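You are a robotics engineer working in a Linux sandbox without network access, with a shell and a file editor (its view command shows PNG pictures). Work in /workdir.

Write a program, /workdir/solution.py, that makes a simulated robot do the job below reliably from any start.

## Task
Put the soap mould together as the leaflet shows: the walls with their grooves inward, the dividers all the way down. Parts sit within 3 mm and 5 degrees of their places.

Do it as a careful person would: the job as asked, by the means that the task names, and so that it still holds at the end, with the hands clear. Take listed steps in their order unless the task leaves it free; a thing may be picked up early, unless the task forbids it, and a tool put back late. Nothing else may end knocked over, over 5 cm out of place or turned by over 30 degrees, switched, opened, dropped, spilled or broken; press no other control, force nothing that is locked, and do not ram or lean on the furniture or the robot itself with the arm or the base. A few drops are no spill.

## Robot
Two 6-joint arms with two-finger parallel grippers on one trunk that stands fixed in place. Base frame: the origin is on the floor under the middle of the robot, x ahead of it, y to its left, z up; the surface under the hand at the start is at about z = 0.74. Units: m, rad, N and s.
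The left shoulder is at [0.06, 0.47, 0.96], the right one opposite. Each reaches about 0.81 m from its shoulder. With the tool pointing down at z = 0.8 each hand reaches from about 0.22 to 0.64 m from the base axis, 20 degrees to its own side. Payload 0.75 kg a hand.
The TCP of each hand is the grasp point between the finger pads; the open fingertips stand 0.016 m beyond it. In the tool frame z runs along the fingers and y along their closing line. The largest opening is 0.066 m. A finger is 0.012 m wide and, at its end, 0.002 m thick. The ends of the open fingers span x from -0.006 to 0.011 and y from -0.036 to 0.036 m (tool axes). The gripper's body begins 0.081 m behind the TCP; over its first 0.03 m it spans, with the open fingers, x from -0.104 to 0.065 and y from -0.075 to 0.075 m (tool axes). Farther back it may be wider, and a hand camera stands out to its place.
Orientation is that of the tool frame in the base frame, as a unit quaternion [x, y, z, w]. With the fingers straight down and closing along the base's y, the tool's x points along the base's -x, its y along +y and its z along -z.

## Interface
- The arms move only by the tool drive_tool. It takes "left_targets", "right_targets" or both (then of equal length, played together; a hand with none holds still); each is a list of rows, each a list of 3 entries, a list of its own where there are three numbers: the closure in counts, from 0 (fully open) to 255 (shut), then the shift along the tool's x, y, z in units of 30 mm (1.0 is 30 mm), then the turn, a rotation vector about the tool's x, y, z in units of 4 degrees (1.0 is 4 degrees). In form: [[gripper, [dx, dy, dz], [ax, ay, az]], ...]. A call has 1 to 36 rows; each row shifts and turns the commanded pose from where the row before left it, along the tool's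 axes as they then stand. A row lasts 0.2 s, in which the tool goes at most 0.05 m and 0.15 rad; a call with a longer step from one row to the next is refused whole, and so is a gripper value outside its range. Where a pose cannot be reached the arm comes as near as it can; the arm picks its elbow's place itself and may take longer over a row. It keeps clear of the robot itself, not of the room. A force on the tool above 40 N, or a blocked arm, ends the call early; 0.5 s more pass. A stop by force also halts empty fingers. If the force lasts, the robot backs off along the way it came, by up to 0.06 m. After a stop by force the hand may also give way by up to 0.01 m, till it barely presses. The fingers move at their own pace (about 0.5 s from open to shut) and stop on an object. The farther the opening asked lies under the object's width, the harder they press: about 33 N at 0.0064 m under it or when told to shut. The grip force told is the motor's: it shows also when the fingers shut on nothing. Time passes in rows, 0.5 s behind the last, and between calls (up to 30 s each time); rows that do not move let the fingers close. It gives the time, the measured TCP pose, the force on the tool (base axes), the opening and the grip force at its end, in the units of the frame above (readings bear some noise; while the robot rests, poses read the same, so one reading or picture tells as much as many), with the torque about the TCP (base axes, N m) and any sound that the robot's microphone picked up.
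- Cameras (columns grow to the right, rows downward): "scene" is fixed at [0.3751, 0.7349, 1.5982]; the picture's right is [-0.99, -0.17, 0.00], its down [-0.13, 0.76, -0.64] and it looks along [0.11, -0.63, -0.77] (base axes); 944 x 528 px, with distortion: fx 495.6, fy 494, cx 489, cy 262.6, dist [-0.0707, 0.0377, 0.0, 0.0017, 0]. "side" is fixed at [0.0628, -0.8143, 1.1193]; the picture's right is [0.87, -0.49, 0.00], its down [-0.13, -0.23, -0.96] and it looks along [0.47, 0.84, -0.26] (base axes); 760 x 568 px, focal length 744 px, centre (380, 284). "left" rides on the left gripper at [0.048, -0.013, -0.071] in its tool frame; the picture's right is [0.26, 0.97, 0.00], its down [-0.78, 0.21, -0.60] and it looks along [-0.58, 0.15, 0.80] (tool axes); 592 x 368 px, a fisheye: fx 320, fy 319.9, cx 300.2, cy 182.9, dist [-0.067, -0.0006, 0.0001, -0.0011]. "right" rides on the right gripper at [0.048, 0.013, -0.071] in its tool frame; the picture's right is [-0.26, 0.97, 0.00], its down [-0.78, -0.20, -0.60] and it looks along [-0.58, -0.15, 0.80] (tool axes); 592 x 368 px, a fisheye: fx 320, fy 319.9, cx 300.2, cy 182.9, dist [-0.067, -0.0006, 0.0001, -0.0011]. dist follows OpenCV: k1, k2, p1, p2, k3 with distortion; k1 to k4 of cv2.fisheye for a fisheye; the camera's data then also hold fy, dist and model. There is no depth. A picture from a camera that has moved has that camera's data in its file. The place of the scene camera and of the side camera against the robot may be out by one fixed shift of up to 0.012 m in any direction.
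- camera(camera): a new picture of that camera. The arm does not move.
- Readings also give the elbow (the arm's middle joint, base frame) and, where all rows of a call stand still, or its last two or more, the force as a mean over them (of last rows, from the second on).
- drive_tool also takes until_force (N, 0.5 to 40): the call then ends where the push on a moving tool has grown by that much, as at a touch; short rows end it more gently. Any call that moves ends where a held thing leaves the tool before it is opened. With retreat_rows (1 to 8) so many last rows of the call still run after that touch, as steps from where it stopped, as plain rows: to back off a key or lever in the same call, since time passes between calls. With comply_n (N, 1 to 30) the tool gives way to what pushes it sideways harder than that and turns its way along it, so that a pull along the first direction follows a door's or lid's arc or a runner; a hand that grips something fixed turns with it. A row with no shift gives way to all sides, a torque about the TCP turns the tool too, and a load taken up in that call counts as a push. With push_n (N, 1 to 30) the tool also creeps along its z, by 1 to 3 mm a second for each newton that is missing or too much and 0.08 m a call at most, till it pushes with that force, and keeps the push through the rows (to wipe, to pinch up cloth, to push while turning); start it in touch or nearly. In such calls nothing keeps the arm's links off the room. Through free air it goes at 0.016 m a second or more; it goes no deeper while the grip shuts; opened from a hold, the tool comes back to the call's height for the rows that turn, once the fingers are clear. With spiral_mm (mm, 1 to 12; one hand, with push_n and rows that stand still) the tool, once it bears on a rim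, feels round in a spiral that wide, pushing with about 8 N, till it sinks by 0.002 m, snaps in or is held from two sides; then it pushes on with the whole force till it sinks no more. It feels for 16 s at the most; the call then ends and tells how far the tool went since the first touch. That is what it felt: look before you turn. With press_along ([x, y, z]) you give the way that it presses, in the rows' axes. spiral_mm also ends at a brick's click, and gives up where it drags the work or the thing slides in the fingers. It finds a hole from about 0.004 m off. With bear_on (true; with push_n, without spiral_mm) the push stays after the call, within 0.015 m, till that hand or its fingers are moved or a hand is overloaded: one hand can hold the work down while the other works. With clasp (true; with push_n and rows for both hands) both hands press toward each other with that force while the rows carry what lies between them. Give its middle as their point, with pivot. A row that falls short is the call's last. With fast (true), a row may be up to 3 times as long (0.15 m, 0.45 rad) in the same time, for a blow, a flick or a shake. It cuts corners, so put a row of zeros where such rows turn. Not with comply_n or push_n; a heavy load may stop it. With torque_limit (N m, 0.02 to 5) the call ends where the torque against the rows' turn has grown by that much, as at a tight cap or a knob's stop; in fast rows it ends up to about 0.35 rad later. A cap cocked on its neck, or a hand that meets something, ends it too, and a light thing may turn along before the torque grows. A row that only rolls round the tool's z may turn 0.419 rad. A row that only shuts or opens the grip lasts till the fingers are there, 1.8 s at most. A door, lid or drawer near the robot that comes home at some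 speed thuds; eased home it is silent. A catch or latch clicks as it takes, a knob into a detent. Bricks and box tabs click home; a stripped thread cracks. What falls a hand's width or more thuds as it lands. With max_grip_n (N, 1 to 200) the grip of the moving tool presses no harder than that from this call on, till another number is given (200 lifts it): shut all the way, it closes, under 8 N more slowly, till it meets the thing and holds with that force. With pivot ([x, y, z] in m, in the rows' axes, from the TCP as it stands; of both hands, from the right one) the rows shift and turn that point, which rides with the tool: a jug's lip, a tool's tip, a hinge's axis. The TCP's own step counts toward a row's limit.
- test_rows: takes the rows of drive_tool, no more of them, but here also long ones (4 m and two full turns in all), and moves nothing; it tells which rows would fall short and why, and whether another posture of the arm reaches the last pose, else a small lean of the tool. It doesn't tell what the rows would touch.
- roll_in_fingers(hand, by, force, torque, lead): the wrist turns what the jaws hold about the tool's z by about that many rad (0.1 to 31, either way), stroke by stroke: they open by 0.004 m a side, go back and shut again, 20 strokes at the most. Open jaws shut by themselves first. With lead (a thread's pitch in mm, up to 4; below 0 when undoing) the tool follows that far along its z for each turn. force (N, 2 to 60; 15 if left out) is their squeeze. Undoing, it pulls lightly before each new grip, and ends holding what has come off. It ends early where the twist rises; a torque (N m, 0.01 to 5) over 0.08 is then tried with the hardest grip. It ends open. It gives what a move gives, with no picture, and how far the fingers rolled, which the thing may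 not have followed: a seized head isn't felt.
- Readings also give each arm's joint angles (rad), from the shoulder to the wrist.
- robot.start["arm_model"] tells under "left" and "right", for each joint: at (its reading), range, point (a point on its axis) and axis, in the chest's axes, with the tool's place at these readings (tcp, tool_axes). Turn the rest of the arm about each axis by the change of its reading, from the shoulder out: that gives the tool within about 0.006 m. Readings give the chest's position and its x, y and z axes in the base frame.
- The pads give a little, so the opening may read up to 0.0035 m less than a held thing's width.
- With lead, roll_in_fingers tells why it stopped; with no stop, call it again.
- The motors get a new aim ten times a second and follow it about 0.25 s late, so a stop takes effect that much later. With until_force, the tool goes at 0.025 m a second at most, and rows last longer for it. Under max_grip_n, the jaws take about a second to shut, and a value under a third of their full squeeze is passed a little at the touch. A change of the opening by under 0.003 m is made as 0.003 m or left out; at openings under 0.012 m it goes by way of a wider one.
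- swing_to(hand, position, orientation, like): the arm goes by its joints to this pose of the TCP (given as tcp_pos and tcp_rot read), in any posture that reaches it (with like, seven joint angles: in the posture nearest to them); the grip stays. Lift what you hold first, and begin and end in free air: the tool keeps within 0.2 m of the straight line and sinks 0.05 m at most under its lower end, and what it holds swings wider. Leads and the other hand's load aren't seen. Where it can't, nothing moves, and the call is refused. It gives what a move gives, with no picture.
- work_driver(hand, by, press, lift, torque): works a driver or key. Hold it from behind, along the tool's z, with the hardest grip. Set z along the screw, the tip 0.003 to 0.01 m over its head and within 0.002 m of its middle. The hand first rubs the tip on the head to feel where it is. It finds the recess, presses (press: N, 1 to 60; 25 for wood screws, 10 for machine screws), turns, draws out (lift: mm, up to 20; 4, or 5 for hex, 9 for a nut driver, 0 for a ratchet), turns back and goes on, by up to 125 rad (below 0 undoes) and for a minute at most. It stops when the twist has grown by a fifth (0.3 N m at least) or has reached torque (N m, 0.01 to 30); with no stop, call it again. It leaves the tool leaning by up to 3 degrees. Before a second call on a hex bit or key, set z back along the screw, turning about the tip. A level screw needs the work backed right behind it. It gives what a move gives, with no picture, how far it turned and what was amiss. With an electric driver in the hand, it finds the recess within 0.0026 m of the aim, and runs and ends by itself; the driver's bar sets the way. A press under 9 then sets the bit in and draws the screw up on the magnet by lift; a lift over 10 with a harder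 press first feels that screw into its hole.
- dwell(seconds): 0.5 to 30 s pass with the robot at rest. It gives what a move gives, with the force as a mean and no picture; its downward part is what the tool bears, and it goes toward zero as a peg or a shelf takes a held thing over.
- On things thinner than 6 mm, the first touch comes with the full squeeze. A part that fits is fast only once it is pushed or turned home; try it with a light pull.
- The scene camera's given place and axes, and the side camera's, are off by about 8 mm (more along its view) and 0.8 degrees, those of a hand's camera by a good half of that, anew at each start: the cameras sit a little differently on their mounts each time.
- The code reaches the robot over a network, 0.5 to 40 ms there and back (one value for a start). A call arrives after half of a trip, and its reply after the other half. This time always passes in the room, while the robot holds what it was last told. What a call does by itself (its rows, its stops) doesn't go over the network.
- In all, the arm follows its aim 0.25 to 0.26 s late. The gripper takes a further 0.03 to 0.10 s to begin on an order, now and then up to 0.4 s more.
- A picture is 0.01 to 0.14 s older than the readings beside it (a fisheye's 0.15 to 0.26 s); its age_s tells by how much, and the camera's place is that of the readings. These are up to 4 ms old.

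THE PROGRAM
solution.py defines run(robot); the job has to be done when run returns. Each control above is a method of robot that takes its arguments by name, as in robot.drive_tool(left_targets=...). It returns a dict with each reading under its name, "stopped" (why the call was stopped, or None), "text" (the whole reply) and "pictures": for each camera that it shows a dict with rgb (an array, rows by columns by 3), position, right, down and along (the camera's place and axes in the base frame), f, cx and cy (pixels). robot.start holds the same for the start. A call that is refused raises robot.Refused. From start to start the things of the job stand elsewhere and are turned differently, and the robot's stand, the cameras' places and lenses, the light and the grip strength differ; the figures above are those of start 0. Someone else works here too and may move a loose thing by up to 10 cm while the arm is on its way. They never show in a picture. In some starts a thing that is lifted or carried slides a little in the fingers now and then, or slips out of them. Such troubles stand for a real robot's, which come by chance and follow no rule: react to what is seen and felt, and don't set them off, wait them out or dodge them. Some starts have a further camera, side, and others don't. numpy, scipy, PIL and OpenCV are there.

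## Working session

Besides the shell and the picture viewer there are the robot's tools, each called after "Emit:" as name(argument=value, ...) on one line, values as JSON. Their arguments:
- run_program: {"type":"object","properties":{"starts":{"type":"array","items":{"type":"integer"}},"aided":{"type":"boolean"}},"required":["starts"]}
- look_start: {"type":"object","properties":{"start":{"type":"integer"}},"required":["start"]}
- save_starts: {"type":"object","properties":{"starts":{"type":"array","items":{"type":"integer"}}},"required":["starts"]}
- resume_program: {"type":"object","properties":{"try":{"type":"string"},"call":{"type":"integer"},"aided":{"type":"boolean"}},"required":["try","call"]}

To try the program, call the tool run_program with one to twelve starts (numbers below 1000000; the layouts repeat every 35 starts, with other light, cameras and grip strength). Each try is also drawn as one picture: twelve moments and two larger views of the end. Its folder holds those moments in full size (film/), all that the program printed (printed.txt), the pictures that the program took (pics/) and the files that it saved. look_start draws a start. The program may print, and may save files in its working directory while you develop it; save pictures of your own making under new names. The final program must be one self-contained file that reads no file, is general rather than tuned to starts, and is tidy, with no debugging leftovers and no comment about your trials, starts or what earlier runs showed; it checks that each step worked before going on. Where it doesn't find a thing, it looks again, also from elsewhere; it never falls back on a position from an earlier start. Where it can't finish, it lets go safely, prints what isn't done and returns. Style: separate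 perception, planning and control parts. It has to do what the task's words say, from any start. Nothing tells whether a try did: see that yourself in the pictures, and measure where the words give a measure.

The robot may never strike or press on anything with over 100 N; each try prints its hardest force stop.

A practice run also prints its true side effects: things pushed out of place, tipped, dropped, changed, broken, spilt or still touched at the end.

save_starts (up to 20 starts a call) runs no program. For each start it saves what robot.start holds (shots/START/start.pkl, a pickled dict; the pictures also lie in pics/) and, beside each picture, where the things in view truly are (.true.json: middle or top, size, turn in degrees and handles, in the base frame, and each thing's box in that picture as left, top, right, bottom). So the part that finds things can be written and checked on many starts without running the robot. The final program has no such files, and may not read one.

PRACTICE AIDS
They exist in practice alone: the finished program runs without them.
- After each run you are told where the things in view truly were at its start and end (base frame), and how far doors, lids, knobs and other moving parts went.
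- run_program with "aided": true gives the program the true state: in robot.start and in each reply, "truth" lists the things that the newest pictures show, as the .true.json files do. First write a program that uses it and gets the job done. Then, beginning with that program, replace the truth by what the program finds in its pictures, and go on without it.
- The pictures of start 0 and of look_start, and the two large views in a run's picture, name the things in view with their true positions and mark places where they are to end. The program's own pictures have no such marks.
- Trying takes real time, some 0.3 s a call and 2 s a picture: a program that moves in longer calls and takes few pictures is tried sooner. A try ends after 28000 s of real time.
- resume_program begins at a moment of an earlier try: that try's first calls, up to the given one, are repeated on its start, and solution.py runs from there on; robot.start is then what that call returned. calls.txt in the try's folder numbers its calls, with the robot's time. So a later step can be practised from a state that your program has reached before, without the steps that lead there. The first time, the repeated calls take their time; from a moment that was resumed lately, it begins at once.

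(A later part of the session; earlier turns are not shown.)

```bash
cd /workdir; ls; ls src dev runs; wc -l src/*.py; cat src/00_head.py src/10_geometry.py src/20_parts.py src/22_arm.py src/24_mould.py
```

```text
dev
pics
runs
shots
solution.py
src
start0
v
dev:
a1.py
col.py
e1.py
e2.py
e3.py
f1.py
g1.py
g2.py
g3.py
kin0.py
lens0.py
mont.py
plot.py
pre.py
rec.py
shapes_param.py
x1.py
x2.py
x3.py
x4.py
x5.py
x6.py
xbase.py
xmove.py
z.py

runs:
003_start0
004_start0
005_start0
006_start0
007_start1
007_start2
007_start4
007_start6
007_start9
008_start46
008_start48
008_start52
008_start59
008_start64
008_start68

src:
00_head.py
10_geometry.py
20_parts.py
22_arm.py
24_mould.py
30_pictures.py
32_fitting.py
33_calibration.py
50_hands.py
    8 src/00_head.py
  100 src/10_geometry.py
  140 src/20_parts.py
  102 src/22_arm.py
   22 src/24_mould.py
  114 src/30_pictures.py
  301 src/32_fitting.py
   82 src/33_calibration.py
  130 src/50_hands.py
  999 total
import itertools
import math

import cv2
import numpy as np
from scipy import ndimage, optimize
from scipy.spatial.transform import Rotation

# ============================================================================
# Geometry: poses are 4 x 4 matrices, lengths in metres, angles in radians
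# ============================================================================

MM = 1e-3
DEG = math.pi / 180
UP = np.array([0.0, 0.0, 1.0])


def rotation(vector):
    return cv2.Rodrigues(np.asarray(vector, float))[0]


def rotation_vector(matrix):
    return Rotation.from_matrix(matrix).as_rotvec()


def pose(position=(0, 0, 0), turn=(0, 0, 0)):
    out = np.eye(4)
    out[:3, :3] = rotation(turn)
    out[:3, 3] = position
    return out


def about_y(angle):
    c, s, zero = np.cos(angle), np.sin(angle), np.zeros_like(angle)
    return np.moveaxis(np.array([[c, zero, s], [zero, zero + 1, zero], [-s, zero, c]]), (0, 1), (-2, -1))


def about_z(angle):
    c, s, zero = np.cos(angle), np.sin(angle), np.zeros_like(angle)
    return np.moveaxis(np.array([[c, -s, zero], [s, c, zero], [zero, zero, zero + 1]]), (0, 1), (-2, -1))


def flat_pose(x, y, z, yaw):
    """An upright pose, or a stack of them."""
    x, y, z, yaw = np.broadcast_arrays(x, y, z, np.asarray(yaw, float))
    out = np.zeros(yaw.shape + (4, 4))
    out[..., :3, :3], out[..., 3] = about_z(yaw), np.stack([x, y, z, np.ones_like(yaw)], -1)
    return out


def inverse(a):
    out = np.eye(4)
    out[:3, :3] = a[:3, :3].T
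    out[:3, 3] = -a[:3, :3].T @ a[:3, 3]
    return out


def carry(a, points):
    """Points of a's frame, in the frame that a is given in. A stack of poses gives a stack of results."""
    return np.asarray(points) @ np.swapaxes(a[..., :3, :3], -1, -2) + (a[:3, 3] if a.ndim == 2 else a[..., None, :3, 3])


def shifted(a, shift):
    out = a.copy()
    out[..., :3, 3] += shift
    return out


def nudged(a, step):
    """The pose shifted by step[:3] and turned about its own origin by step[3:]."""
    out = shifted(a, step[:3])
    out[:3, :3] = rotation(step[3:]) @ a[:3, :3]
    return out


def difference(a, b):
    """The step that nudges b onto a."""
    return np.r_[a[:3, 3] - b[:3, 3], rotation_vector(a[:3, :3] @ b[:3, :3].T)]


def yaw_of(a):
    return np.arctan2(a[..., 1, 0], a[..., 0, 0])


def wrap(angle, period=2 * math.pi):
    return (angle + period / 2) % period - period / 2


def unit(v):
    return v / np.maximum(np.linalg.norm(v, axis=-1, keepdims=True), 1e-12)


def skew(v):
    return np.array([[0, -v[2], v[1]], [v[2], 0, -v[0]], [-v[1], v[0], 0]])




def halfway(a, b, share):
    """The pose that lies this share of the way from a to b."""
    return nudged(a, share * difference(b, a))


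def lattice(low, high, spacing):
    """Points that cover the faces of a box."""
    axes = [np.linspace(a, b, max(2, math.ceil((b - a) / spacing) + 1)) for a, b in zip(low, high)]
    points = np.stack(np.meshgrid(*axes), -1).reshape(-1, 3)
    return points[((points == low) | (points == high)).any(1)]
# ============================================================================
# Models: the parts. A part's frame has its origin in the middle of its foot,
# x along its length and z up; a wall's grooves open toward its -y.
# ============================================================================

TABLE, WALL, BOARD, PLASTIC, DARK = range(5)        # classes of colour
TABLE_Z = 0.74
BASE_TOP = 27.7 * MM
PIN_X, PIN_Y, PIN_TOP = 92 * MM, 91.3 * MM, 50 * MM
SIDE_Y, END_X, CELL = 88.3 * MM, 125.5 * MM, 60 * MM     # where walls and dividers stand on the base
RACK_X, RACK_FLOOR = np.array([-69, -23, 23, 69]) * MM, 6 * MM


class Shape:
    """A solid, given in millimetres: boxes that block the view, and points along its edges."""

    SPACING = 2.0

    def __init__(self, name, colour):
        self.name, self.colour = name, colour
        self.boxes, self.samples, self.labels = [], [], []

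    def box(self, low, high):
        self.boxes.append((low, high))

    def line(self, a, b, face_a, face_b):
        """An edge between two faces, which are given by their normals."""
        a, b = np.array(a, float), np.array(b, float)
        length = np.linalg.norm(b - a)
        count, number = max(1, round(length / self.SPACING)), len(self.labels)
        for share in (np.arange(count) + 0.5) / count:
            self.samples.append((a + share * (b - a), (b - a) / length, face_a, face_b))
            self.labels.append((number, count, length / count, 0))

    def hole(self, centre, radius, count=12):
        """The rim of a hole in a top face."""
        for angle in np.arange(count) * 2 * math.pi / count:
            out = np.array([math.cos(angle), math.sin(angle), 0])
            self.samples.append((centre + radius * out, np.cross(UP, out), UP, -out))
            self.labels.append((len(self.labels), count, 2 * math.pi * radius / count, 1))

    def prism(self, outline, low, high, axes=(0, 1, 2)):
        """The edges of an anticlockwise outline that is drawn out along the last of the axes."""
        def point(u, v, w):
            out = np.zeros(3)
            out[list(axes)] = u, v, w
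            return out

        outline = np.array(outline, float)
        outward = [point(v, -u, 0) for u, v in unit(np.roll(outline, -1, 0) - outline)]
        for i in range(len(outline)):
            a, b = outline[i - 1], outline[i]
            self.line(point(*a, low), point(*b, low), point(0, 0, -1), outward[i - 1])
            self.line(point(*a, high), point(*b, high), point(0, 0, 1), outward[i - 1])
            self.line(point(*b, low), point(*b, high), outward[i - 1], outward[i])

    def finished(self):
        self.boxes = np.array(self.boxes, float) * MM
        self.bounds = np.array([self.boxes[:, 0].min(0), self.boxes[:, 1].max(0)])
        self.length, self.thickness, self.height = self.bounds[1] - self.bounds[0]
        points, self.tangents, self.normal_a, self.normal_b = np.array(self.samples, float).reshape(-1, 4, 3).swapaxes(0, 1)
        edge, self.edge_size, lengths, self.rim = np.array(self.labels).reshape(-1, 4).T
        self.points, self.lengths, self.edge = points * MM, lengths * MM, edge.astype(int)
        return self


def wall_shape(name, length, thickness, grooves, holes=()):
    shape, a, b, height = Shape(name, WALL), length / 2, thickness / 2, 44.8
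    outline, start = [(-a, -b)], -a
    for x, width, depth in grooves:
        left, right = x - width / 2, x + width / 2
        outline += [(left, -b), (left, depth - b), (right, depth - b), (right, -b)]
        shape.box((start, -b, 0), (left, b, height))
        start = right
    shape.box((start, -b, 0), (a, b, height))
    shape.box((-a, depth - b, 0), (a, b, height))
    shape.prism(outline + [(a, -b), (a, b), (-a, b)], 0, height)
    for x in holes:
        shape.hole(np.array([x, (PIN_Y - SIDE_Y) / MM, height]), 4.45)
    return shape.finished()


def base_shape():
    shape, a, b, top = Shape("base", BOARD), 154.9, 107.7, BASE_TOP / MM
    shape.prism([(-a, -b), (a, -b), (a, b), (-a, b)], 0, top)
    shape.box((-a, -b, 0), (a, b, top))
    for x, y in itertools.product((-PIN_X / MM, PIN_X / MM), (-PIN_Y / MM, PIN_Y / MM)):
        shape.box((x - 4, y - 4, top), (x + 4, y + 4, PIN_TOP / MM))
    return shape.finished()


def long_divider_shape():
    shape, a, height, slot, depth = Shape("long divider", PLASTIC), 121.85, 44.5, 2.9, 23.2
    outline, start = [(-a, 0), (a, 0), (a, height)], a
    for x in (CELL / MM, 0, -CELL / MM):
        outline += [(x + slot, height), (x + slot, height - depth), (x - slot, height - depth), (x - slot, height)]
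        shape.box((x + slot, -2, 0), (start, 2, height))
        start = x - slot
    shape.box((-a, -2, 0), (start, 2, height))
    shape.box((-a, -2, 0), (a, 2, height - depth))
    shape.prism(outline + [(-a, height)], -2, 2, (0, 2, 1))
    return shape.finished()


def short_divider_shape():
    shape, a, height, slot, depth = Shape("short divider", PLASTIC), 82.5, 44.5, 2.95, 23.3
    tab_foot, tab_top, top = 38.4, 28.5, 61.5
    half = [(slot, depth), (slot, 0), (a, 0), (a, height), (tab_foot, height), (tab_top, top)]
    shape.prism(half + [(-x, z) for x, z in half[::-1]], -2, 2, (0, 2, 1))
    shape.box((-a, -2, 0), (-slot, 2, height))
    shape.box((slot, -2, 0), (a, 2, height))
    for x, z in ((tab_top, top), ((tab_top + tab_foot) / 2, (top + height) / 2)):
        shape.box((-x, -2, depth), (x, 2, z))
    return shape.finished()


def rack_shape():
    shape, a, b, rail, floor, top = Shape("rack", BOARD), 87, 52, 13.6, RACK_FLOOR / MM, 28
    shape.box((-a, -b, 0), (a, b, floor))
    cuts = [-a] + [x / MM + k * 2.8 for x in RACK_X for k in (-1, 1)] + [a]
    for k in (-1, 1):
        near, far = sorted((k * b, k * (b - rail)))
        for start, end in zip(cuts[::2], cuts[1::2]):
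            shape.box((start, near, 0), (end, far, top))
            shape.line((start, near, top), (end, near, top), UP, (0, -1, 0))
            shape.line((start, far, top), (end, far, top), UP, (0, 1, 0))
        shape.line((-a, k * b, 0), (a, k * b, 0), -UP, (0, k, 0))
        shape.line((k * a, -b, 0), (k * a, b, 0), -UP, (k, 0, 0))
        shape.line((k * a, rail - b, floor), (k * a, b - rail, floor), UP, (k, 0, 0))
        for j in (-1, 1):
            shape.line((j * a, near, top), (j * a, far, top), UP, (j, 0, 0))
            shape.line((j * a, k * b, 0), (j * a, k * b, top), (j, 0, 0), (0, k, 0))
    return shape.finished()


BASE, RACK = base_shape(), rack_shape()
LONG_DIVIDER, SHORT_DIVIDER = long_divider_shape(), short_divider_shape()
END_WALL = wall_shape("end wall", 165, 15, [(0, 5.8, 5)])
SIDE_WALL = wall_shape("side wall", 292, 22, holes=(-PIN_X / MM, PIN_X / MM), grooves=[
    (x / MM, 16.8 if abs(x) == END_X else 5.8, 6) for x in (-END_X, -CELL, 0, CELL, END_X)])
# ============================================================================
# Models: the arms
# ============================================================================

class Arm:
    """Kinematics of one arm: waist, shoulder, elbow, forearm roll, wrist pitch and tool roll.

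    All methods take stacks of postures or poses as well as single ones."""

    JOINTS = [0, 1, 3, 4, 5, 6]         # their places among the readings

    def __init__(self, name, start):
        model = start["arm_model"][name]
        at, points = np.array(model["at"]), np.array(model["point"])
        self.name = name
        self.side = 1 if name == "left" else -1
        sense = np.sign(model["axis"][0][2])
        self.sense = np.array([sense, 1, 1, sense, 1, sense])
        self.low, self.high = np.array(model["range"])[self.JOINTS].T
        self.shoulder = points[1] + start["chest position"]
        self.upper = (points[3] - points[1]) @ about_z(sense * at[0]) @ about_y(at[1])
        self.forearm = np.linalg.norm(points[5] - points[3])
        self.hand = np.linalg.norm(model["tcp"] - points[5])

    def posture(self, readings):
        return np.array(readings[self.name + "_joint angles"])[self.JOINTS] * self.sense

    def links(self, posture):
        """The elbow, the wrist and the tool's pose."""
        q = np.moveaxis(np.asarray(posture, float), -1, 0)
        upper = about_z(q[0]) @ about_y(q[1])
        fore = upper @ about_y(q[2])
        elbow = self.shoulder + upper @ self.upper
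        wrist = elbow + self.forearm * fore[..., 2]
        tool = np.zeros(q.shape[1:] + (4, 4))
        tool[..., :3, :3] = fore @ about_z(q[3]) @ about_y(q[4]) @ about_z(q[5])
        tool[..., :3, 3] = wrist + self.hand * tool[..., :3, 2]
        tool[..., 3, 3] = 1
        return elbow, wrist, tool

    def tool(self, posture):
        return self.links(posture)[2]

    def solve(self, tool):
        """The elbow-up posture for a pose of the tool; not a number where it is out of reach."""
        x, y, z = np.moveaxis(tool[..., :3, 3] - self.hand * tool[..., :3, 2] - self.shoulder, -1, 0)
        out, upper, kink = np.hypot(x, y), np.linalg.norm(self.upper), math.atan2(self.upper[0], self.upper[2])
        cosine = (out ** 2 + z ** 2 - upper ** 2 - self.forearm ** 2) / (2 * upper * self.forearm)
        bend = np.arccos(np.where(np.abs(cosine) < 1, cosine, np.nan))
        waist, elbow = np.arctan2(y, x), bend + kink
        shoulder = np.arctan2(out, z) - kink - np.arctan2(self.forearm * np.sin(bend), upper + self.forearm * cosine)
        rest = np.swapaxes(about_z(waist) @ about_y(shoulder + elbow), -1, -2) @ tool[..., :3, :3]
        return np.stack([waist, shoulder, elbow, np.arctan2(rest[..., 1, 2], rest[..., 0, 2]),
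                         np.arccos(np.clip(rest[..., 2, 2], -1, 1)), np.arctan2(rest[..., 2, 1], -rest[..., 2, 0])], -1)

    def ease(self, posture):
        """How far a posture is from the joints' stops and from stretched joints, in radians; -1 out of reach."""
        low = np.maximum(self.low, [-9, -9, 0.45, -1.9, 0.1, -9])
        high = np.minimum(self.high, [9, 9, 9, 1.9, 9, 9])
        return np.nan_to_num(np.minimum(posture - low, high - posture).min(-1), nan=-1.0)


PLATFORM_X, PLATFORM_Z = 0.16, 0.82     # front and top of the plate that carries the arms
FULL_OPENING = 66 * MM
PAD = np.array([2.2, 0, 13]) * MM       # where the fingertips grip, in the tool's frame
BLADE = np.array([                      # the two convex pieces of a finger; y counts outward from the tip's inner face
    (7.2, 0, 16), (-2.8, 0, 16), (7.2, 3.2, 16), (-2.8, 3.2, 16),
    (23, 5, -42), (22, 25, -42), (-40, 5, -50), (-40, 25, -50)]) * MM
KNUCKLE = np.array([(x, y, z) for x, z in ((19, -37), (27, -42), (29, -53), (18, -62), (-40, -50), (-40, -62))
                    for y in (5, 30)]) * MM
GRIPPER_BOXES = np.array([              # rail, camera, mount and wrist, in the tool's frame
    [(-45, -75, -112), (25, 75, -72)], [(25, -30, -102), (66, 30, -78)],
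    [(-106, -30, -150), (-40, 30, -95)], [(-38, -38, -225), (38, 38, -112)]]) * MM


def between(points, count):
    """Points on the lines between any two of these."""
    first, second = np.triu_indices(len(points), 1)
    shares = np.linspace(0, 1, count)[:, None, None]
    return (points[first] * shares + points[second] * (1 - shares)).reshape(-1, 3)


def fingers(points, opening):
    """The points of both fingers in the tool's frame."""
    return [(points + [0, opening / 2, 0]) * [1, side, 1] for side in (-1, 1)]


def pointing_down(position, yaw=0.0, tilt=0.0):
    """A pose of the tool with its pads at this position; the fingers lean by 'tilt' toward the direction 'yaw'."""
    return pose(position, (0, 0, yaw)) @ pose(turn=(0, math.pi - tilt, 0)) @ pose(-PAD)


def link_points(start, end, radius):
    """Points on a tube round a link."""
    along = unit(end - start)
    across = unit(np.cross(along, UP + [0.01, 0, 0]))
    ring = [math.cos(a) * across + math.sin(a) * np.cross(along, across) for a in np.arange(8) * math.pi / 4]
    return (np.linspace(start, end, 10)[:, None] + radius * np.array(ring)).reshape(-1, 3)


FINGER_POINTS = np.r_[np.linspace(BLADE[[0, 1, 2, 3]], BLADE[[4, 6, 5, 7]], 9).reshape(-1, 3), KNUCKLE]
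GRIPPER_POINTS = [lattice(low, high, 30 * MM) for low, high in GRIPPER_BOXES]
# ============================================================================
# Models: the finished mould, in the leaflet's order
# ============================================================================

class Place:
    """Where a part belongs on the base. 'entry' is how far above its seat it starts to engage."""

    def __init__(self, shape, x, y, yaw, entry):
        self.shape, self.entry = shape, entry
        turns = (0,) if shape.colour == WALL else (0, math.pi)
        self.seats = np.array([flat_pose(x, y, BASE_TOP, yaw + turn) for turn in turns])


STEPS = [
    [Place(SIDE_WALL, 0, SIDE_Y, 0, PIN_TOP - BASE_TOP), Place(SIDE_WALL, 0, -SIDE_Y, math.pi, PIN_TOP - BASE_TOP)],
    [Place(END_WALL, k * END_X, 0, -k * math.pi / 2, SIDE_WALL.height) for k in (1, -1)],
    [Place(LONG_DIVIDER, 0, 0, 0, END_WALL.height)],
    [Place(SHORT_DIVIDER, k * CELL, 0, math.pi / 2, SIDE_WALL.height) for k in (1, 0, -1)]]
PLACES = [place for step in STEPS for place in step]
PINS = np.array([(i * PIN_X, j * PIN_Y, PIN_TOP) for i in (-1, 1) for j in (-1, 1)])
RACK_SEATS = [(SHORT_DIVIDER if k else LONG_DIVIDER, flat_pose(x, 0, RACK_FLOOR, math.pi / 2))
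              for k, x in enumerate(RACK_X)]
```

```bash
cd /workdir; cat src/30_pictures.py src/32_fitting.py src/33_calibration.py
```

```text
# ============================================================================
# Perception: pictures and their colours
# ============================================================================

class Lens:
    """Projection between a camera's frame (right, down, along) and its pixels."""

    def __init__(self, data):
        self.height, self.width = data["rgb"].shape[:2]
        self.focal = np.array([data["f"], data.get("fy", data["f"])], float)
        self.centre = np.array([data["cx"], data["cy"]], float) - 0.5
        self.fisheye = data.get("model") == "fisheye"
        self.dist = np.r_[np.asarray(data.get("dist", ()), float), np.zeros(5)][:5]

    def project(self, points):
        x, y, z = np.moveaxis(points, -1, 0)
        k = self.dist
        if self.fisheye:
            r = np.maximum(np.hypot(x, y), 1e-9)
            t = np.minimum(np.arctan2(r, z), 1.45)
            s = t * t
            scale = t * (1 + s * (k[0] + s * (k[1] + s * (k[2] + s * k[3])))) / r
            flat = np.stack([x * scale, y * scale], -1)
        else:
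            z = np.maximum(z, 1e-3)
            x, y = x / z, y / z
            s = np.minimum(x * x + y * y, 3.0)
            scale = 1 + s * (k[0] + s * (k[1] + s * k[4]))
            flat = np.stack([x * scale + 2 * k[2] * x * y + k[3] * (s + 2 * x * x),
                             y * scale + k[2] * (s + 2 * y * y) + 2 * k[3] * x * y], -1)
        return flat * self.focal + self.centre

    def slopes(self, points):
        """Pixels per metre for a move of each point along each axis: n x 2 x 3."""
        here = self.project(points)
        return np.stack([self.project(points + 1e-6 * e) - here for e in np.eye(3)], -1) * 1e6

    def rays(self, pixels):
        pixels = np.asarray(pixels, float)
        flat = (pixels - self.centre) / self.focal
        for _ in range(8):
            if self.fisheye:
                t = np.maximum(np.linalg.norm(flat, axis=-1, keepdims=True), 1e-9)
                ray = np.concatenate([flat / t * np.sin(t), np.cos(t)], -1)
            else:
                ray = unit(np.concatenate([flat, np.ones_like(flat[..., :1])], -1))
            flat = flat + (pixels - self.project(ray)) / self.focal
        return ray

    def inside(self, pixels, margin=0):
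        u, v = pixels[..., 0], pixels[..., 1]
        return (u >= margin) & (v >= margin) & (u <= self.width - 1 - margin) & (v <= self.height - 1 - margin)


def pixels_at(image, places):
    """The image read at fractional places, a 2-D array of (column, row)."""
    places = np.asarray(places, np.float32)
    return cv2.remap(image, places[..., 0], places[..., 1], cv2.INTER_LINEAR,
                     borderMode=cv2.BORDER_REPLICATE)


def soft_step(value, width):
    return 0.5 + 0.5 * np.tanh(value / width)


def log_colour(rgb):
    """Log of red over green, log of green over blue, and log of green."""
    red, green, blue = np.moveaxis(np.log(rgb + 4.0), -1, 0)
    return red - green, green - blue, green


def camera_pose(data):
    return pose(data["position"], rotation_vector(np.c_[data["right"], data["down"], data["along"]]))


class Picture:
    """A picture, the camera's pose as told, and what each pixel is likely to show."""

    def __init__(self, name, data, cast=None):
        self.name = name
        self.lens = Lens(data)
        self.rgb = np.asarray(data["rgb"], np.float32)[..., :3]
        self.told = camera_pose(data)
        self.blind = np.zeros(self.rgb.shape[:2], np.uint8)
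        smooth = cv2.GaussianBlur(self.rgb, (0, 0), 0.7)
        self.cast = cast if cast is not None else self.table_colour(smooth)
        self.colours = self.classify(smooth)

    def table_colour(self, smooth):
        """The camera's colour cast, from the greenest part of the table top."""
        grid = np.stack(np.meshgrid(np.arange(0.27, 0.75, 0.01), np.arange(-0.6, 0.6, 0.01), TABLE_Z), -1)
        places = self.lens.project(carry(inverse(self.told), grid.reshape(-1, 3)))
        seen = pixels_at(smooth, places[self.lens.inside(places)][None])[0]
        a, b, _ = log_colour(seen[seen.max(1) > 45])
        green = a < np.percentile(a, 10) + 0.12
        return float(np.median(a[green])), float(np.median(b[green]))

    def classify(self, smooth):
        raw_a, raw_b, light = log_colour(smooth)
        a, b = raw_a - self.cast[0], raw_b - self.cast[1]
        clipped = soft_step(smooth.max(2) - 246, 6)
        table = soft_step(0.135 - a + 0.15 * b, 0.04) * (1 - clipped)
        wall = soft_step(a - 0.55 * b - 0.43, 0.04)
        rest = (1 - table) * (1 - wall)
        yellow = (1 - clipped) * soft_step(b + 0.5 * (a - 0.3) - 0.08, 0.05) \
            + clipped * soft_step(raw_b - 0.1 - 0.4 * self.cast[1], 0.04)
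        level = np.median(light[table > 0.9]) if (table > 0.9).sum() > 500 else np.median(light)
        bright = soft_step(light - level + 0.2, 0.15)
        yellow = yellow * soft_step(light - level + 0.75, 0.15)
        maps = {TABLE: table, WALL: wall * (1 - table), BOARD: rest * yellow,
                PLASTIC: rest * (1 - yellow) * bright, DARK: rest * (1 - yellow) * (1 - bright)}
        return np.stack([maps[k] for k in sorted(maps)], -1).astype(np.float32)


# ============================================================================
# Perception: fitting the models' edges to pictures
# ============================================================================

class Body:
    """Shapes that move as one. Its pose is what a fit estimates."""

    size = 6

    def __init__(self, where, pieces=()):
        self.pose = where.copy()
        self.pieces = list(pieces)      # (shape, its pose in the body)

    def nudge(self, step):
        self.pose = nudged(self.pose, step)


class View:
    """A picture from a camera that is mounted on a body."""

    def __init__(self, picture, body, mount):
        self.picture, self.body, self.mount = picture, body, mount

    @property
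    def camera(self):
        return self.body.pose @ self.mount

    def project(self, points):
        return self.picture.lens.project(carry(inverse(self.camera), points))

    def hide(self, pieces):
        """Mark as unseen what these convex point sets cover, and what lies beyond the rim of the lens."""
        lens = self.picture.lens
        rows, columns = np.indices((lens.height, lens.width))
        blind = np.uint8(np.hypot(columns - lens.centre[0], rows - lens.centre[1]) > 0.97 * lens.focal[0])
        for points in pieces:
            points = carry(inverse(self.camera), points)
            points = points[points[:, 2] > 0.3 * np.linalg.norm(points, axis=1)]
            if len(points):
                cv2.fillConvexPoly(blind, cv2.convexHull(np.int32(lens.project(points))), 1)
        self.picture.blind = cv2.dilate(blind, cv2.getStructuringElement(cv2.MORPH_ELLIPSE, (9, 9)))


class Tie:
    """What is known beforehand: body b stands at 'relative' in body a (None: in the room).

    'spread' holds the uncertainty along and about b's own axes."""

    def __init__(self, a, b, relative, spread):
        self.a, self.b, self.relative = a, b, relative.copy()
        self.spread = np.asarray(spread, float)

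    def terms(self):
        expected = self.relative if self.a is None else self.a.pose @ self.relative
        to_b = np.kron(np.eye(2), expected[:3, :3].T) / self.spread[:, None]
        slopes = [(self.b, to_b)]
        if self.a is not None:
            lever = np.eye(6)
            lever[:3, 3:] = -skew(self.b.pose[:3, 3] - self.a.pose[:3, 3])
            slopes.append((self.a, -to_b @ lever))
        return to_b @ difference(self.b.pose, expected), slopes


def placed_shapes(bodies):
    return [(shape, body.pose @ offset, body) for body in bodies for shape, offset in body.pieces]


def cast_rays(origin, directions, shapes, shrink=0.0):
    """For each ray: distance to the first shape hit, that shape's index, and the normal there."""
    count = len(directions)
    distance, index, normal = np.full(count, np.inf), np.full(count, -1), np.tile(UP, (count, 1))
    for number, (shape, where, _) in enumerate(shapes):
        start = (origin - where[:3, 3]) @ where[:3, :3]
        local = directions @ where[:3, :3]
        reciprocal = 1 / np.where(np.abs(local) < 1e-9, 1e-9, local)
        low, high = (shape.bounds[:, None] - start) * reciprocal
        near = np.flatnonzero(np.minimum(low, high).max(1) < np.maximum(low, high).min(1))
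        if not len(near):
            continue
        low = (shape.boxes[:, 0] + shrink - start) * reciprocal[near, None]
        high = (shape.boxes[:, 1] - shrink - start) * reciprocal[near, None]
        entries = np.minimum(low, high)
        entry = entries.max(2)
        entry[(entry > np.maximum(low, high).min(2)) | (entry < 0)] = np.inf
        rows, box = np.arange(len(near)), entry.argmin(1)
        first = entry[rows, box]
        closer = first < distance[near]
        axis = entries[rows, box].argmax(1)
        hit = near[closer]
        distance[hit], index[hit] = first[closer], number
        normal[hit] = (-np.sign(local[near, axis]) * where[:3, axis]).T[closer]
    return distance, index, normal


class Edges:
    """Points on the edges of some bodies that a view should show, and where it does show them."""

    STEP = 4.0          # pixels between points
    SIDE = 1.75         # pixels from an edge at which its two sides are judged
    CANDIDATES = 3

    def __init__(self, view, bodies, others=(), step=STEP):
        self.view = view
        shapes = placed_shapes(bodies)
        blocking = shapes + placed_shapes(others)
        self.bodies = [body for _, _, body in shapes]
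        self.gather(shapes, step)
        eye = view.camera[:3, 3]
        world = self.world()
        depth = np.linalg.norm(world - eye, axis=1)
        self.keep(cast_rays(eye, unit(world - eye), blocking, 0.15 * MM)[0] > depth - 0.6 * MM)
        self.judge_sides(blocking)

    FIELDS = ("local", "piece", "edge", "sample", "place", "normal", "rim")

    def keep(self, chosen):
        for name in self.FIELDS:
            setattr(self, name, getattr(self, name)[chosen])

    def __len__(self):
        return len(self.piece)

    def world(self):
        poses = np.array([body.pose for body in self.bodies])[self.piece]
        return np.einsum("nij,nj->ni", poses[:, :3, :3], self.local) + poses[:, :3, 3]

    def gather(self, shapes, step):
        picture, camera = self.view.picture, self.view.camera
        found = []
        for number, (shape, where, body) in enumerate(shapes):
            to_camera = inverse(camera) @ where
            sight = unit(inverse(to_camera)[:3, 3] - shape.points)
            facing = np.maximum((sight * shape.normal_a).sum(1), (sight * shape.normal_b).sum(1)) > 0
            points = carry(to_camera, shape.points)
            place = picture.lens.project(points)
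            along = picture.lens.project(points + 1e-4 * shape.tangents @ to_camera[:3, :3].T) - place
            length = np.linalg.norm(along, axis=1) * shape.lengths / 1e-4
            tally = np.floor(np.cumsum(np.minimum(length / step, 1.0)))
            chosen = facing & (points[:, 2] > 0.02) & picture.lens.inside(place, 4) \
                & (np.diff(tally, prepend=0) > 0) & (length * shape.edge_size > 2.5)
            chosen = np.flatnonzero(chosen)
            column, row = np.rint(place[chosen]).astype(int).T
            chosen = chosen[picture.blind[row, column] == 0]
            found.append((carry(inverse(body.pose) @ where, shape.points[chosen]), np.full(len(chosen), number),
                          shape.edge[chosen] + 10000 * number, chosen, place[chosen],
                          unit(along[chosen] @ [[0, 1], [-1, 0]]), shape.rim[chosen]))
        for name, values in zip(self.FIELDS, zip(*found)):
            setattr(self, name, np.concatenate(values))

    def judge_sides(self, blocking):
        """Keep the points where the model has one clean step, and note the colour on either side."""
        camera, count = self.view.camera, len(self)
        offsets = np.array([-3.0, -0.6, 0.6, 3.0])
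        places = self.place[:, None] + offsets[:, None] * self.normal[:, None]
        rays = self.view.picture.lens.rays(places.reshape(-1, 2)) @ camera[:3, :3].T
        _, index, facing = cast_rays(camera[:3, 3], rays, blocking)
        colour = np.array([shape.colour for shape, _, _ in blocking] + [TABLE])[index].reshape(count, 4)
        facing = facing.reshape(count, 4, 3)
        alike = (colour[:, :-1] == colour[:, 1:]) & ((facing[:, :-1] * facing[:, 1:]).sum(2) > 0.8)
        rise = np.rint(facing[:, 2, 2] - facing[:, 1, 2])
        self.sides = colour[:, 1:3]
        self.brighter = np.where(self.rim != 0, self.rim, rise * (colour[:, 1] == colour[:, 2]))
        self.clean = alike[:, 0] & alike[:, 2]
        self.FIELDS = Edges.FIELDS + ("sides", "brighter", "clean")
        self.keep(~alike[:, 1] | (self.rim != 0))

    def search(self, reach):
        """Look along each point's normal for steps with the expected colours on their two sides."""
        count = len(self)
        self.offsets, self.scores = np.zeros((2, count, self.CANDIDATES))
        if not count:
            return self
        picture, margin = self.view.picture, int(round(2 * self.SIDE + 0.5))
        steps = np.arange(-2 * math.ceil(reach) - margin, 2 * math.ceil(reach) + margin + 1) / 2
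        places = self.place[:, None] + steps[:, None] * self.normal[:, None]
        along = (self.normal @ [[0, -1], [1, 0]])[:, None]
        profile = sum(pixels_at(picture.rgb, places + k * along) for k in (-1.2, 0, 1.2)) / 3
        slope = ndimage.gaussian_filter1d(profile, 1.5, axis=1, order=1) * 2
        strength = np.linalg.norm(slope, axis=2)
        colours = np.concatenate([pixels_at(picture.colours[..., :3], places),
                                  pixels_at(picture.colours[..., 3:], places)], -1)
        rows = np.arange(count)
        before = np.roll(colours[rows, :, self.sides[:, 0]], margin, 1)
        after = np.roll(colours[rows, :, self.sides[:, 1]], -margin, 1)
        score = (0.08 + before) * (0.08 + after) * strength ** 2 / (strength ** 2 + 6.0 ** 2)
        score *= (self.brighter[:, None] * slope.sum(2) >= 0) & picture.lens.inside(places, 2)
        score *= pixels_at(picture.blind, places) == 0
        left, right = np.roll(strength, 1, 1), np.roll(strength, -1, 1)
        score *= (strength > left) & (strength >= right)
        score[:, :margin] = score[:, -margin:] = 0
        best = np.argsort(-score * np.exp(-0.5 * (steps / reach) ** 2), axis=1)[:, :self.CANDIDATES]
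        pick = rows[:, None], best
        fraction = 0.5 * (left - right)[pick] / np.minimum((left - 2 * strength + right)[pick], -1e-6)
        self.offsets = steps[best] + 0.5 * np.clip(fraction, -0.5, 0.5)
        self.scores = score[pick]
        return self

    def misses(self, tolerance):
        """Per point: pixels from the step that it most likely belongs to, and how sure that is."""
        moved = ((self.view.project(self.world()) - self.place) * self.normal).sum(1)
        miss = moved[:, None] - self.offsets
        odds = self.scores * np.exp(-0.5 * (miss / tolerance) ** 2)
        pick = np.arange(len(self)), odds.argmax(1)
        return miss[pick], odds[pick] / (odds.sum(1) + 0.1)

    def slopes(self):
        """How each point's miss changes with a nudge of its own body, and of the camera's body."""
        camera, world = self.view.camera, self.world()
        by_point = np.einsum("ni,nij->nj", self.normal, self.view.picture.lens.slopes(carry(inverse(camera), world)))
        by_point = by_point @ camera[:3, :3].T
        origins = np.array([body.pose[:3, 3] for body in self.bodies])[self.piece]
        return (np.c_[by_point, np.cross(world - origins, by_point)],
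                -np.c_[by_point, np.cross(world - self.view.body.pose[:3, 3], by_point)])

    def weights(self, sure, tolerance, scale):
        """The points of one edge share part of their error, so long edges count for less per point."""
        _, group = np.unique(self.edge, return_inverse=True)
        together = np.bincount(group, sure)[group]
        own = np.where(self.clean, 0.4, 0.9) * tolerance
        return sure / (own ** 2 + together * (0.15 ** 2 + (0.1 * MM * scale) ** 2))

    def of(self, body):
        return np.array([b is body for b in self.bodies])[self.piece]


class Fit:
    """The poses of bodies and cameras that best explain some pictures, given the ties."""

    def __init__(self, views, bodies, ties, others=()):
        self.views, self.bodies, self.ties, self.others = list(views), list(bodies), list(ties), list(others)
        self.free = list(dict.fromkeys(unknown for tie in self.ties for unknown, _ in tie.terms()[1]))
        self.edges, self.information = [], None

    def columns(self, unknown):
        start = sum(other.size for other in self.free[:self.free.index(unknown)])
        return slice(start, start + unknown.size)

    def equations(self, tolerance, assume_seen=False):
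        size = sum(unknown.size for unknown in self.free)
        information, pull = np.zeros((size, size)), np.zeros(size)
        for tie in self.ties:
            error, slopes = tie.terms()
            rows = np.zeros((len(error), size))
            for body, slope in slopes:
                rows[:, self.columns(body)] = slope
            information += rows.T @ rows
            pull += rows.T @ error
        for edges in self.edges:
            if not len(edges):
                continue
            miss, sure = (np.zeros(len(edges)), np.ones(len(edges))) if assume_seen else edges.misses(tolerance)
            by_body, by_camera = edges.slopes()
            rows = np.zeros((len(edges), size))
            for body in self.bodies:
                if body in self.free:
                    mine = edges.of(body)
                    rows[mine, self.columns(body)] = by_body[mine]
            if edges.view.body in self.free:
                rows[:, self.columns(edges.view.body)] += by_camera
            weighted = rows.T * edges.weights(sure, tolerance, np.linalg.norm(by_body[:, :3], axis=1))
            information += weighted @ rows
            pull += weighted @ miss
        return information, pull

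    def solve(self, reaches=(12, 6, 3)):
        """Search within each of these distances (pixels) in turn, and settle on what was found."""
        for reach in reaches:
            step = Edges.STEP * (1.5 if reach > 6 else 1)
            self.edges = [Edges(view, self.bodies, self.others, step).search(reach) for view in self.views]
            for tolerance in np.geomspace(reach * 0.6, max(0.8, reach * 0.15), 5):
                self.information, pull = self.equations(tolerance)
                change = -np.linalg.solve(self.information, pull)
                for unknown in self.free:
                    unknown.nudge(change[self.columns(unknown)])
        return self

    def support(self, body=None, view=None):
        """How many edge points of a body were found where they belong, and how many should show."""
        found = total = 0
        for edges in self.edges:
            if len(edges) and view in (None, edges.view):
                mine = edges.of(body) if body is not None else np.ones(len(edges), bool)
                miss, sure = edges.misses(1.0)
                found += int(((sure > 0.4) & (np.abs(miss) < 1.2) & mine).sum())
                total += int(mine.sum())
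        return found, total

    def spread(self, body, reference, points):
        """The uncertainty of points of a body against another body, along the latter's axes: n x 3."""
        covariance = np.linalg.inv(self.information)
        out = []
        for point in carry(body.pose, points):
            rows = np.zeros((3, len(covariance)))
            for which, sign in ((body, 1), (reference, -1)):
                if which in self.free:
                    rows[:, self.columns(which)] = sign * np.c_[np.eye(3), -skew(point - which.pose[:3, 3])]
            rows = reference.pose[:3, :3].T @ rows
            out.append(np.sqrt(np.diag(rows @ covariance @ rows.T)))
        return np.array(out)


# ============================================================================
# Perception: where the hands and their cameras truly are
# ============================================================================

class Calibration:
    """How one arm differs from its readings: offsets of its joints, of its foot and of its tool."""

    SPREAD = np.r_[np.array([1, 0.7, 0.7, 3, 2, 3]) * DEG, [4 * MM, 4 * MM, 2 * MM], [1.2 * MM] * 3, [0.4 * DEG] * 3]
    size = len(SPREAD)

    def __init__(self, arm, mount):
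        self.arm = arm
        self.mount = mount              # the camera in the tool's frame
        self.offsets = np.zeros(self.size)

    def nudge(self, step):
        self.offsets = self.offsets + step

    def terms(self):
        return self.offsets / self.SPREAD, [(self, np.diag(1 / self.SPREAD))]

    def tool(self, posture, offsets=None):
        """The true pose of the tool at a posture that is read."""
        offsets = self.offsets if offsets is None else offsets
        return shifted(self.arm.tool(posture + offsets[:6]), offsets[6:9]) @ pose(offsets[9:12], offsets[12:])

    def posture(self, tool):
        """The posture that is read when the tool is truly at this pose."""
        offsets = self.offsets
        return self.arm.solve(shifted(tool @ inverse(pose(offsets[9:12], offsets[12:])), -offsets[6:9])) - offsets[:6]

    def pieces(self, posture, opening):
        """Point sets that enclose the arm's links, the gripper's body and the fingers."""
        elbow, wrist, _ = self.arm.links(posture + self.offsets[:6])
        tool = self.tool(posture)
        links = [link_points(self.arm.shoulder, elbow, 0.055), link_points(elbow, wrist, 0.05)]
        blades = fingers(between(BLADE, 7), opening) + fingers(between(KNUCKLE, 5), opening)
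        return links, [carry(tool, points) for points in GRIPPER_POINTS], [carry(tool, points) for points in blades]

    def find_fingertips(self, pictures):
        """Correct the camera's place from the open fingers, which are dark in all of its pictures."""
        lens = pictures[0].lens
        behind = np.max([cv2.GaussianBlur(np.maximum(
            soft_step(p.rgb.max(2) - 115, 25), p.colours[..., TABLE] * (p.rgb.max(2) > 60)), (0, 0), 0.8)
            for p in pictures], 0)
        rows, columns = np.nonzero(cv2.morphologyEx(np.uint8(behind < 0.5), cv2.MORPH_OPEN, np.ones((2, 2))))
        dark = np.c_[columns, rows] - 0.5

        def outlines(shift):
            return lens.project(carry(inverse(shifted(self.mount, shift)), fingers(BLADE, FULL_OPENING)))

        corners, found = [], []
        for outline in outlines(np.zeros(3)):
            ahead = unit(outline[:4].mean(0) - outline[4:].mean(0))
            corners.append((outline @ ahead).argmax())
            near = dark[np.linalg.norm(dark - outline[corners[-1]], axis=1) < 45]
            if len(near) < 100:
                return False
            found.append(near[np.argsort(near @ ahead)[-3:]].mean(0) + ahead)
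        fit = optimize.least_squares(lambda shift: np.r_[
            (outlines(shift * MM)[[0, 1], corners] - found).ravel(), shift / 4], np.zeros(3))
        if np.abs(fit.fun).max() > 4:
            return False
        self.mount = shifted(self.mount, fit.x * MM)
        return True


class Reading:
    """The tie between a hand and the posture that was read, for a fit that also finds the calibration."""

    SPREAD = np.array([0.6 * MM] * 3 + [0.12 * DEG] * 3)

    def __init__(self, calibration, posture, hand):
        self.calibration, self.posture, self.hand = calibration, posture, hand

    def terms(self):
        offsets = self.calibration.offsets
        expected = self.calibration.tool(self.posture)
        slopes = np.array([difference(self.calibration.tool(self.posture, offsets + 1e-6 * e), expected)
                           for e in np.eye(len(offsets))]).T * 1e6
        return difference(self.hand.pose, expected) / self.SPREAD, [
            (self.hand, np.diag(1 / self.SPREAD)), (self.calibration, -slopes / self.SPREAD[:, None])]
```

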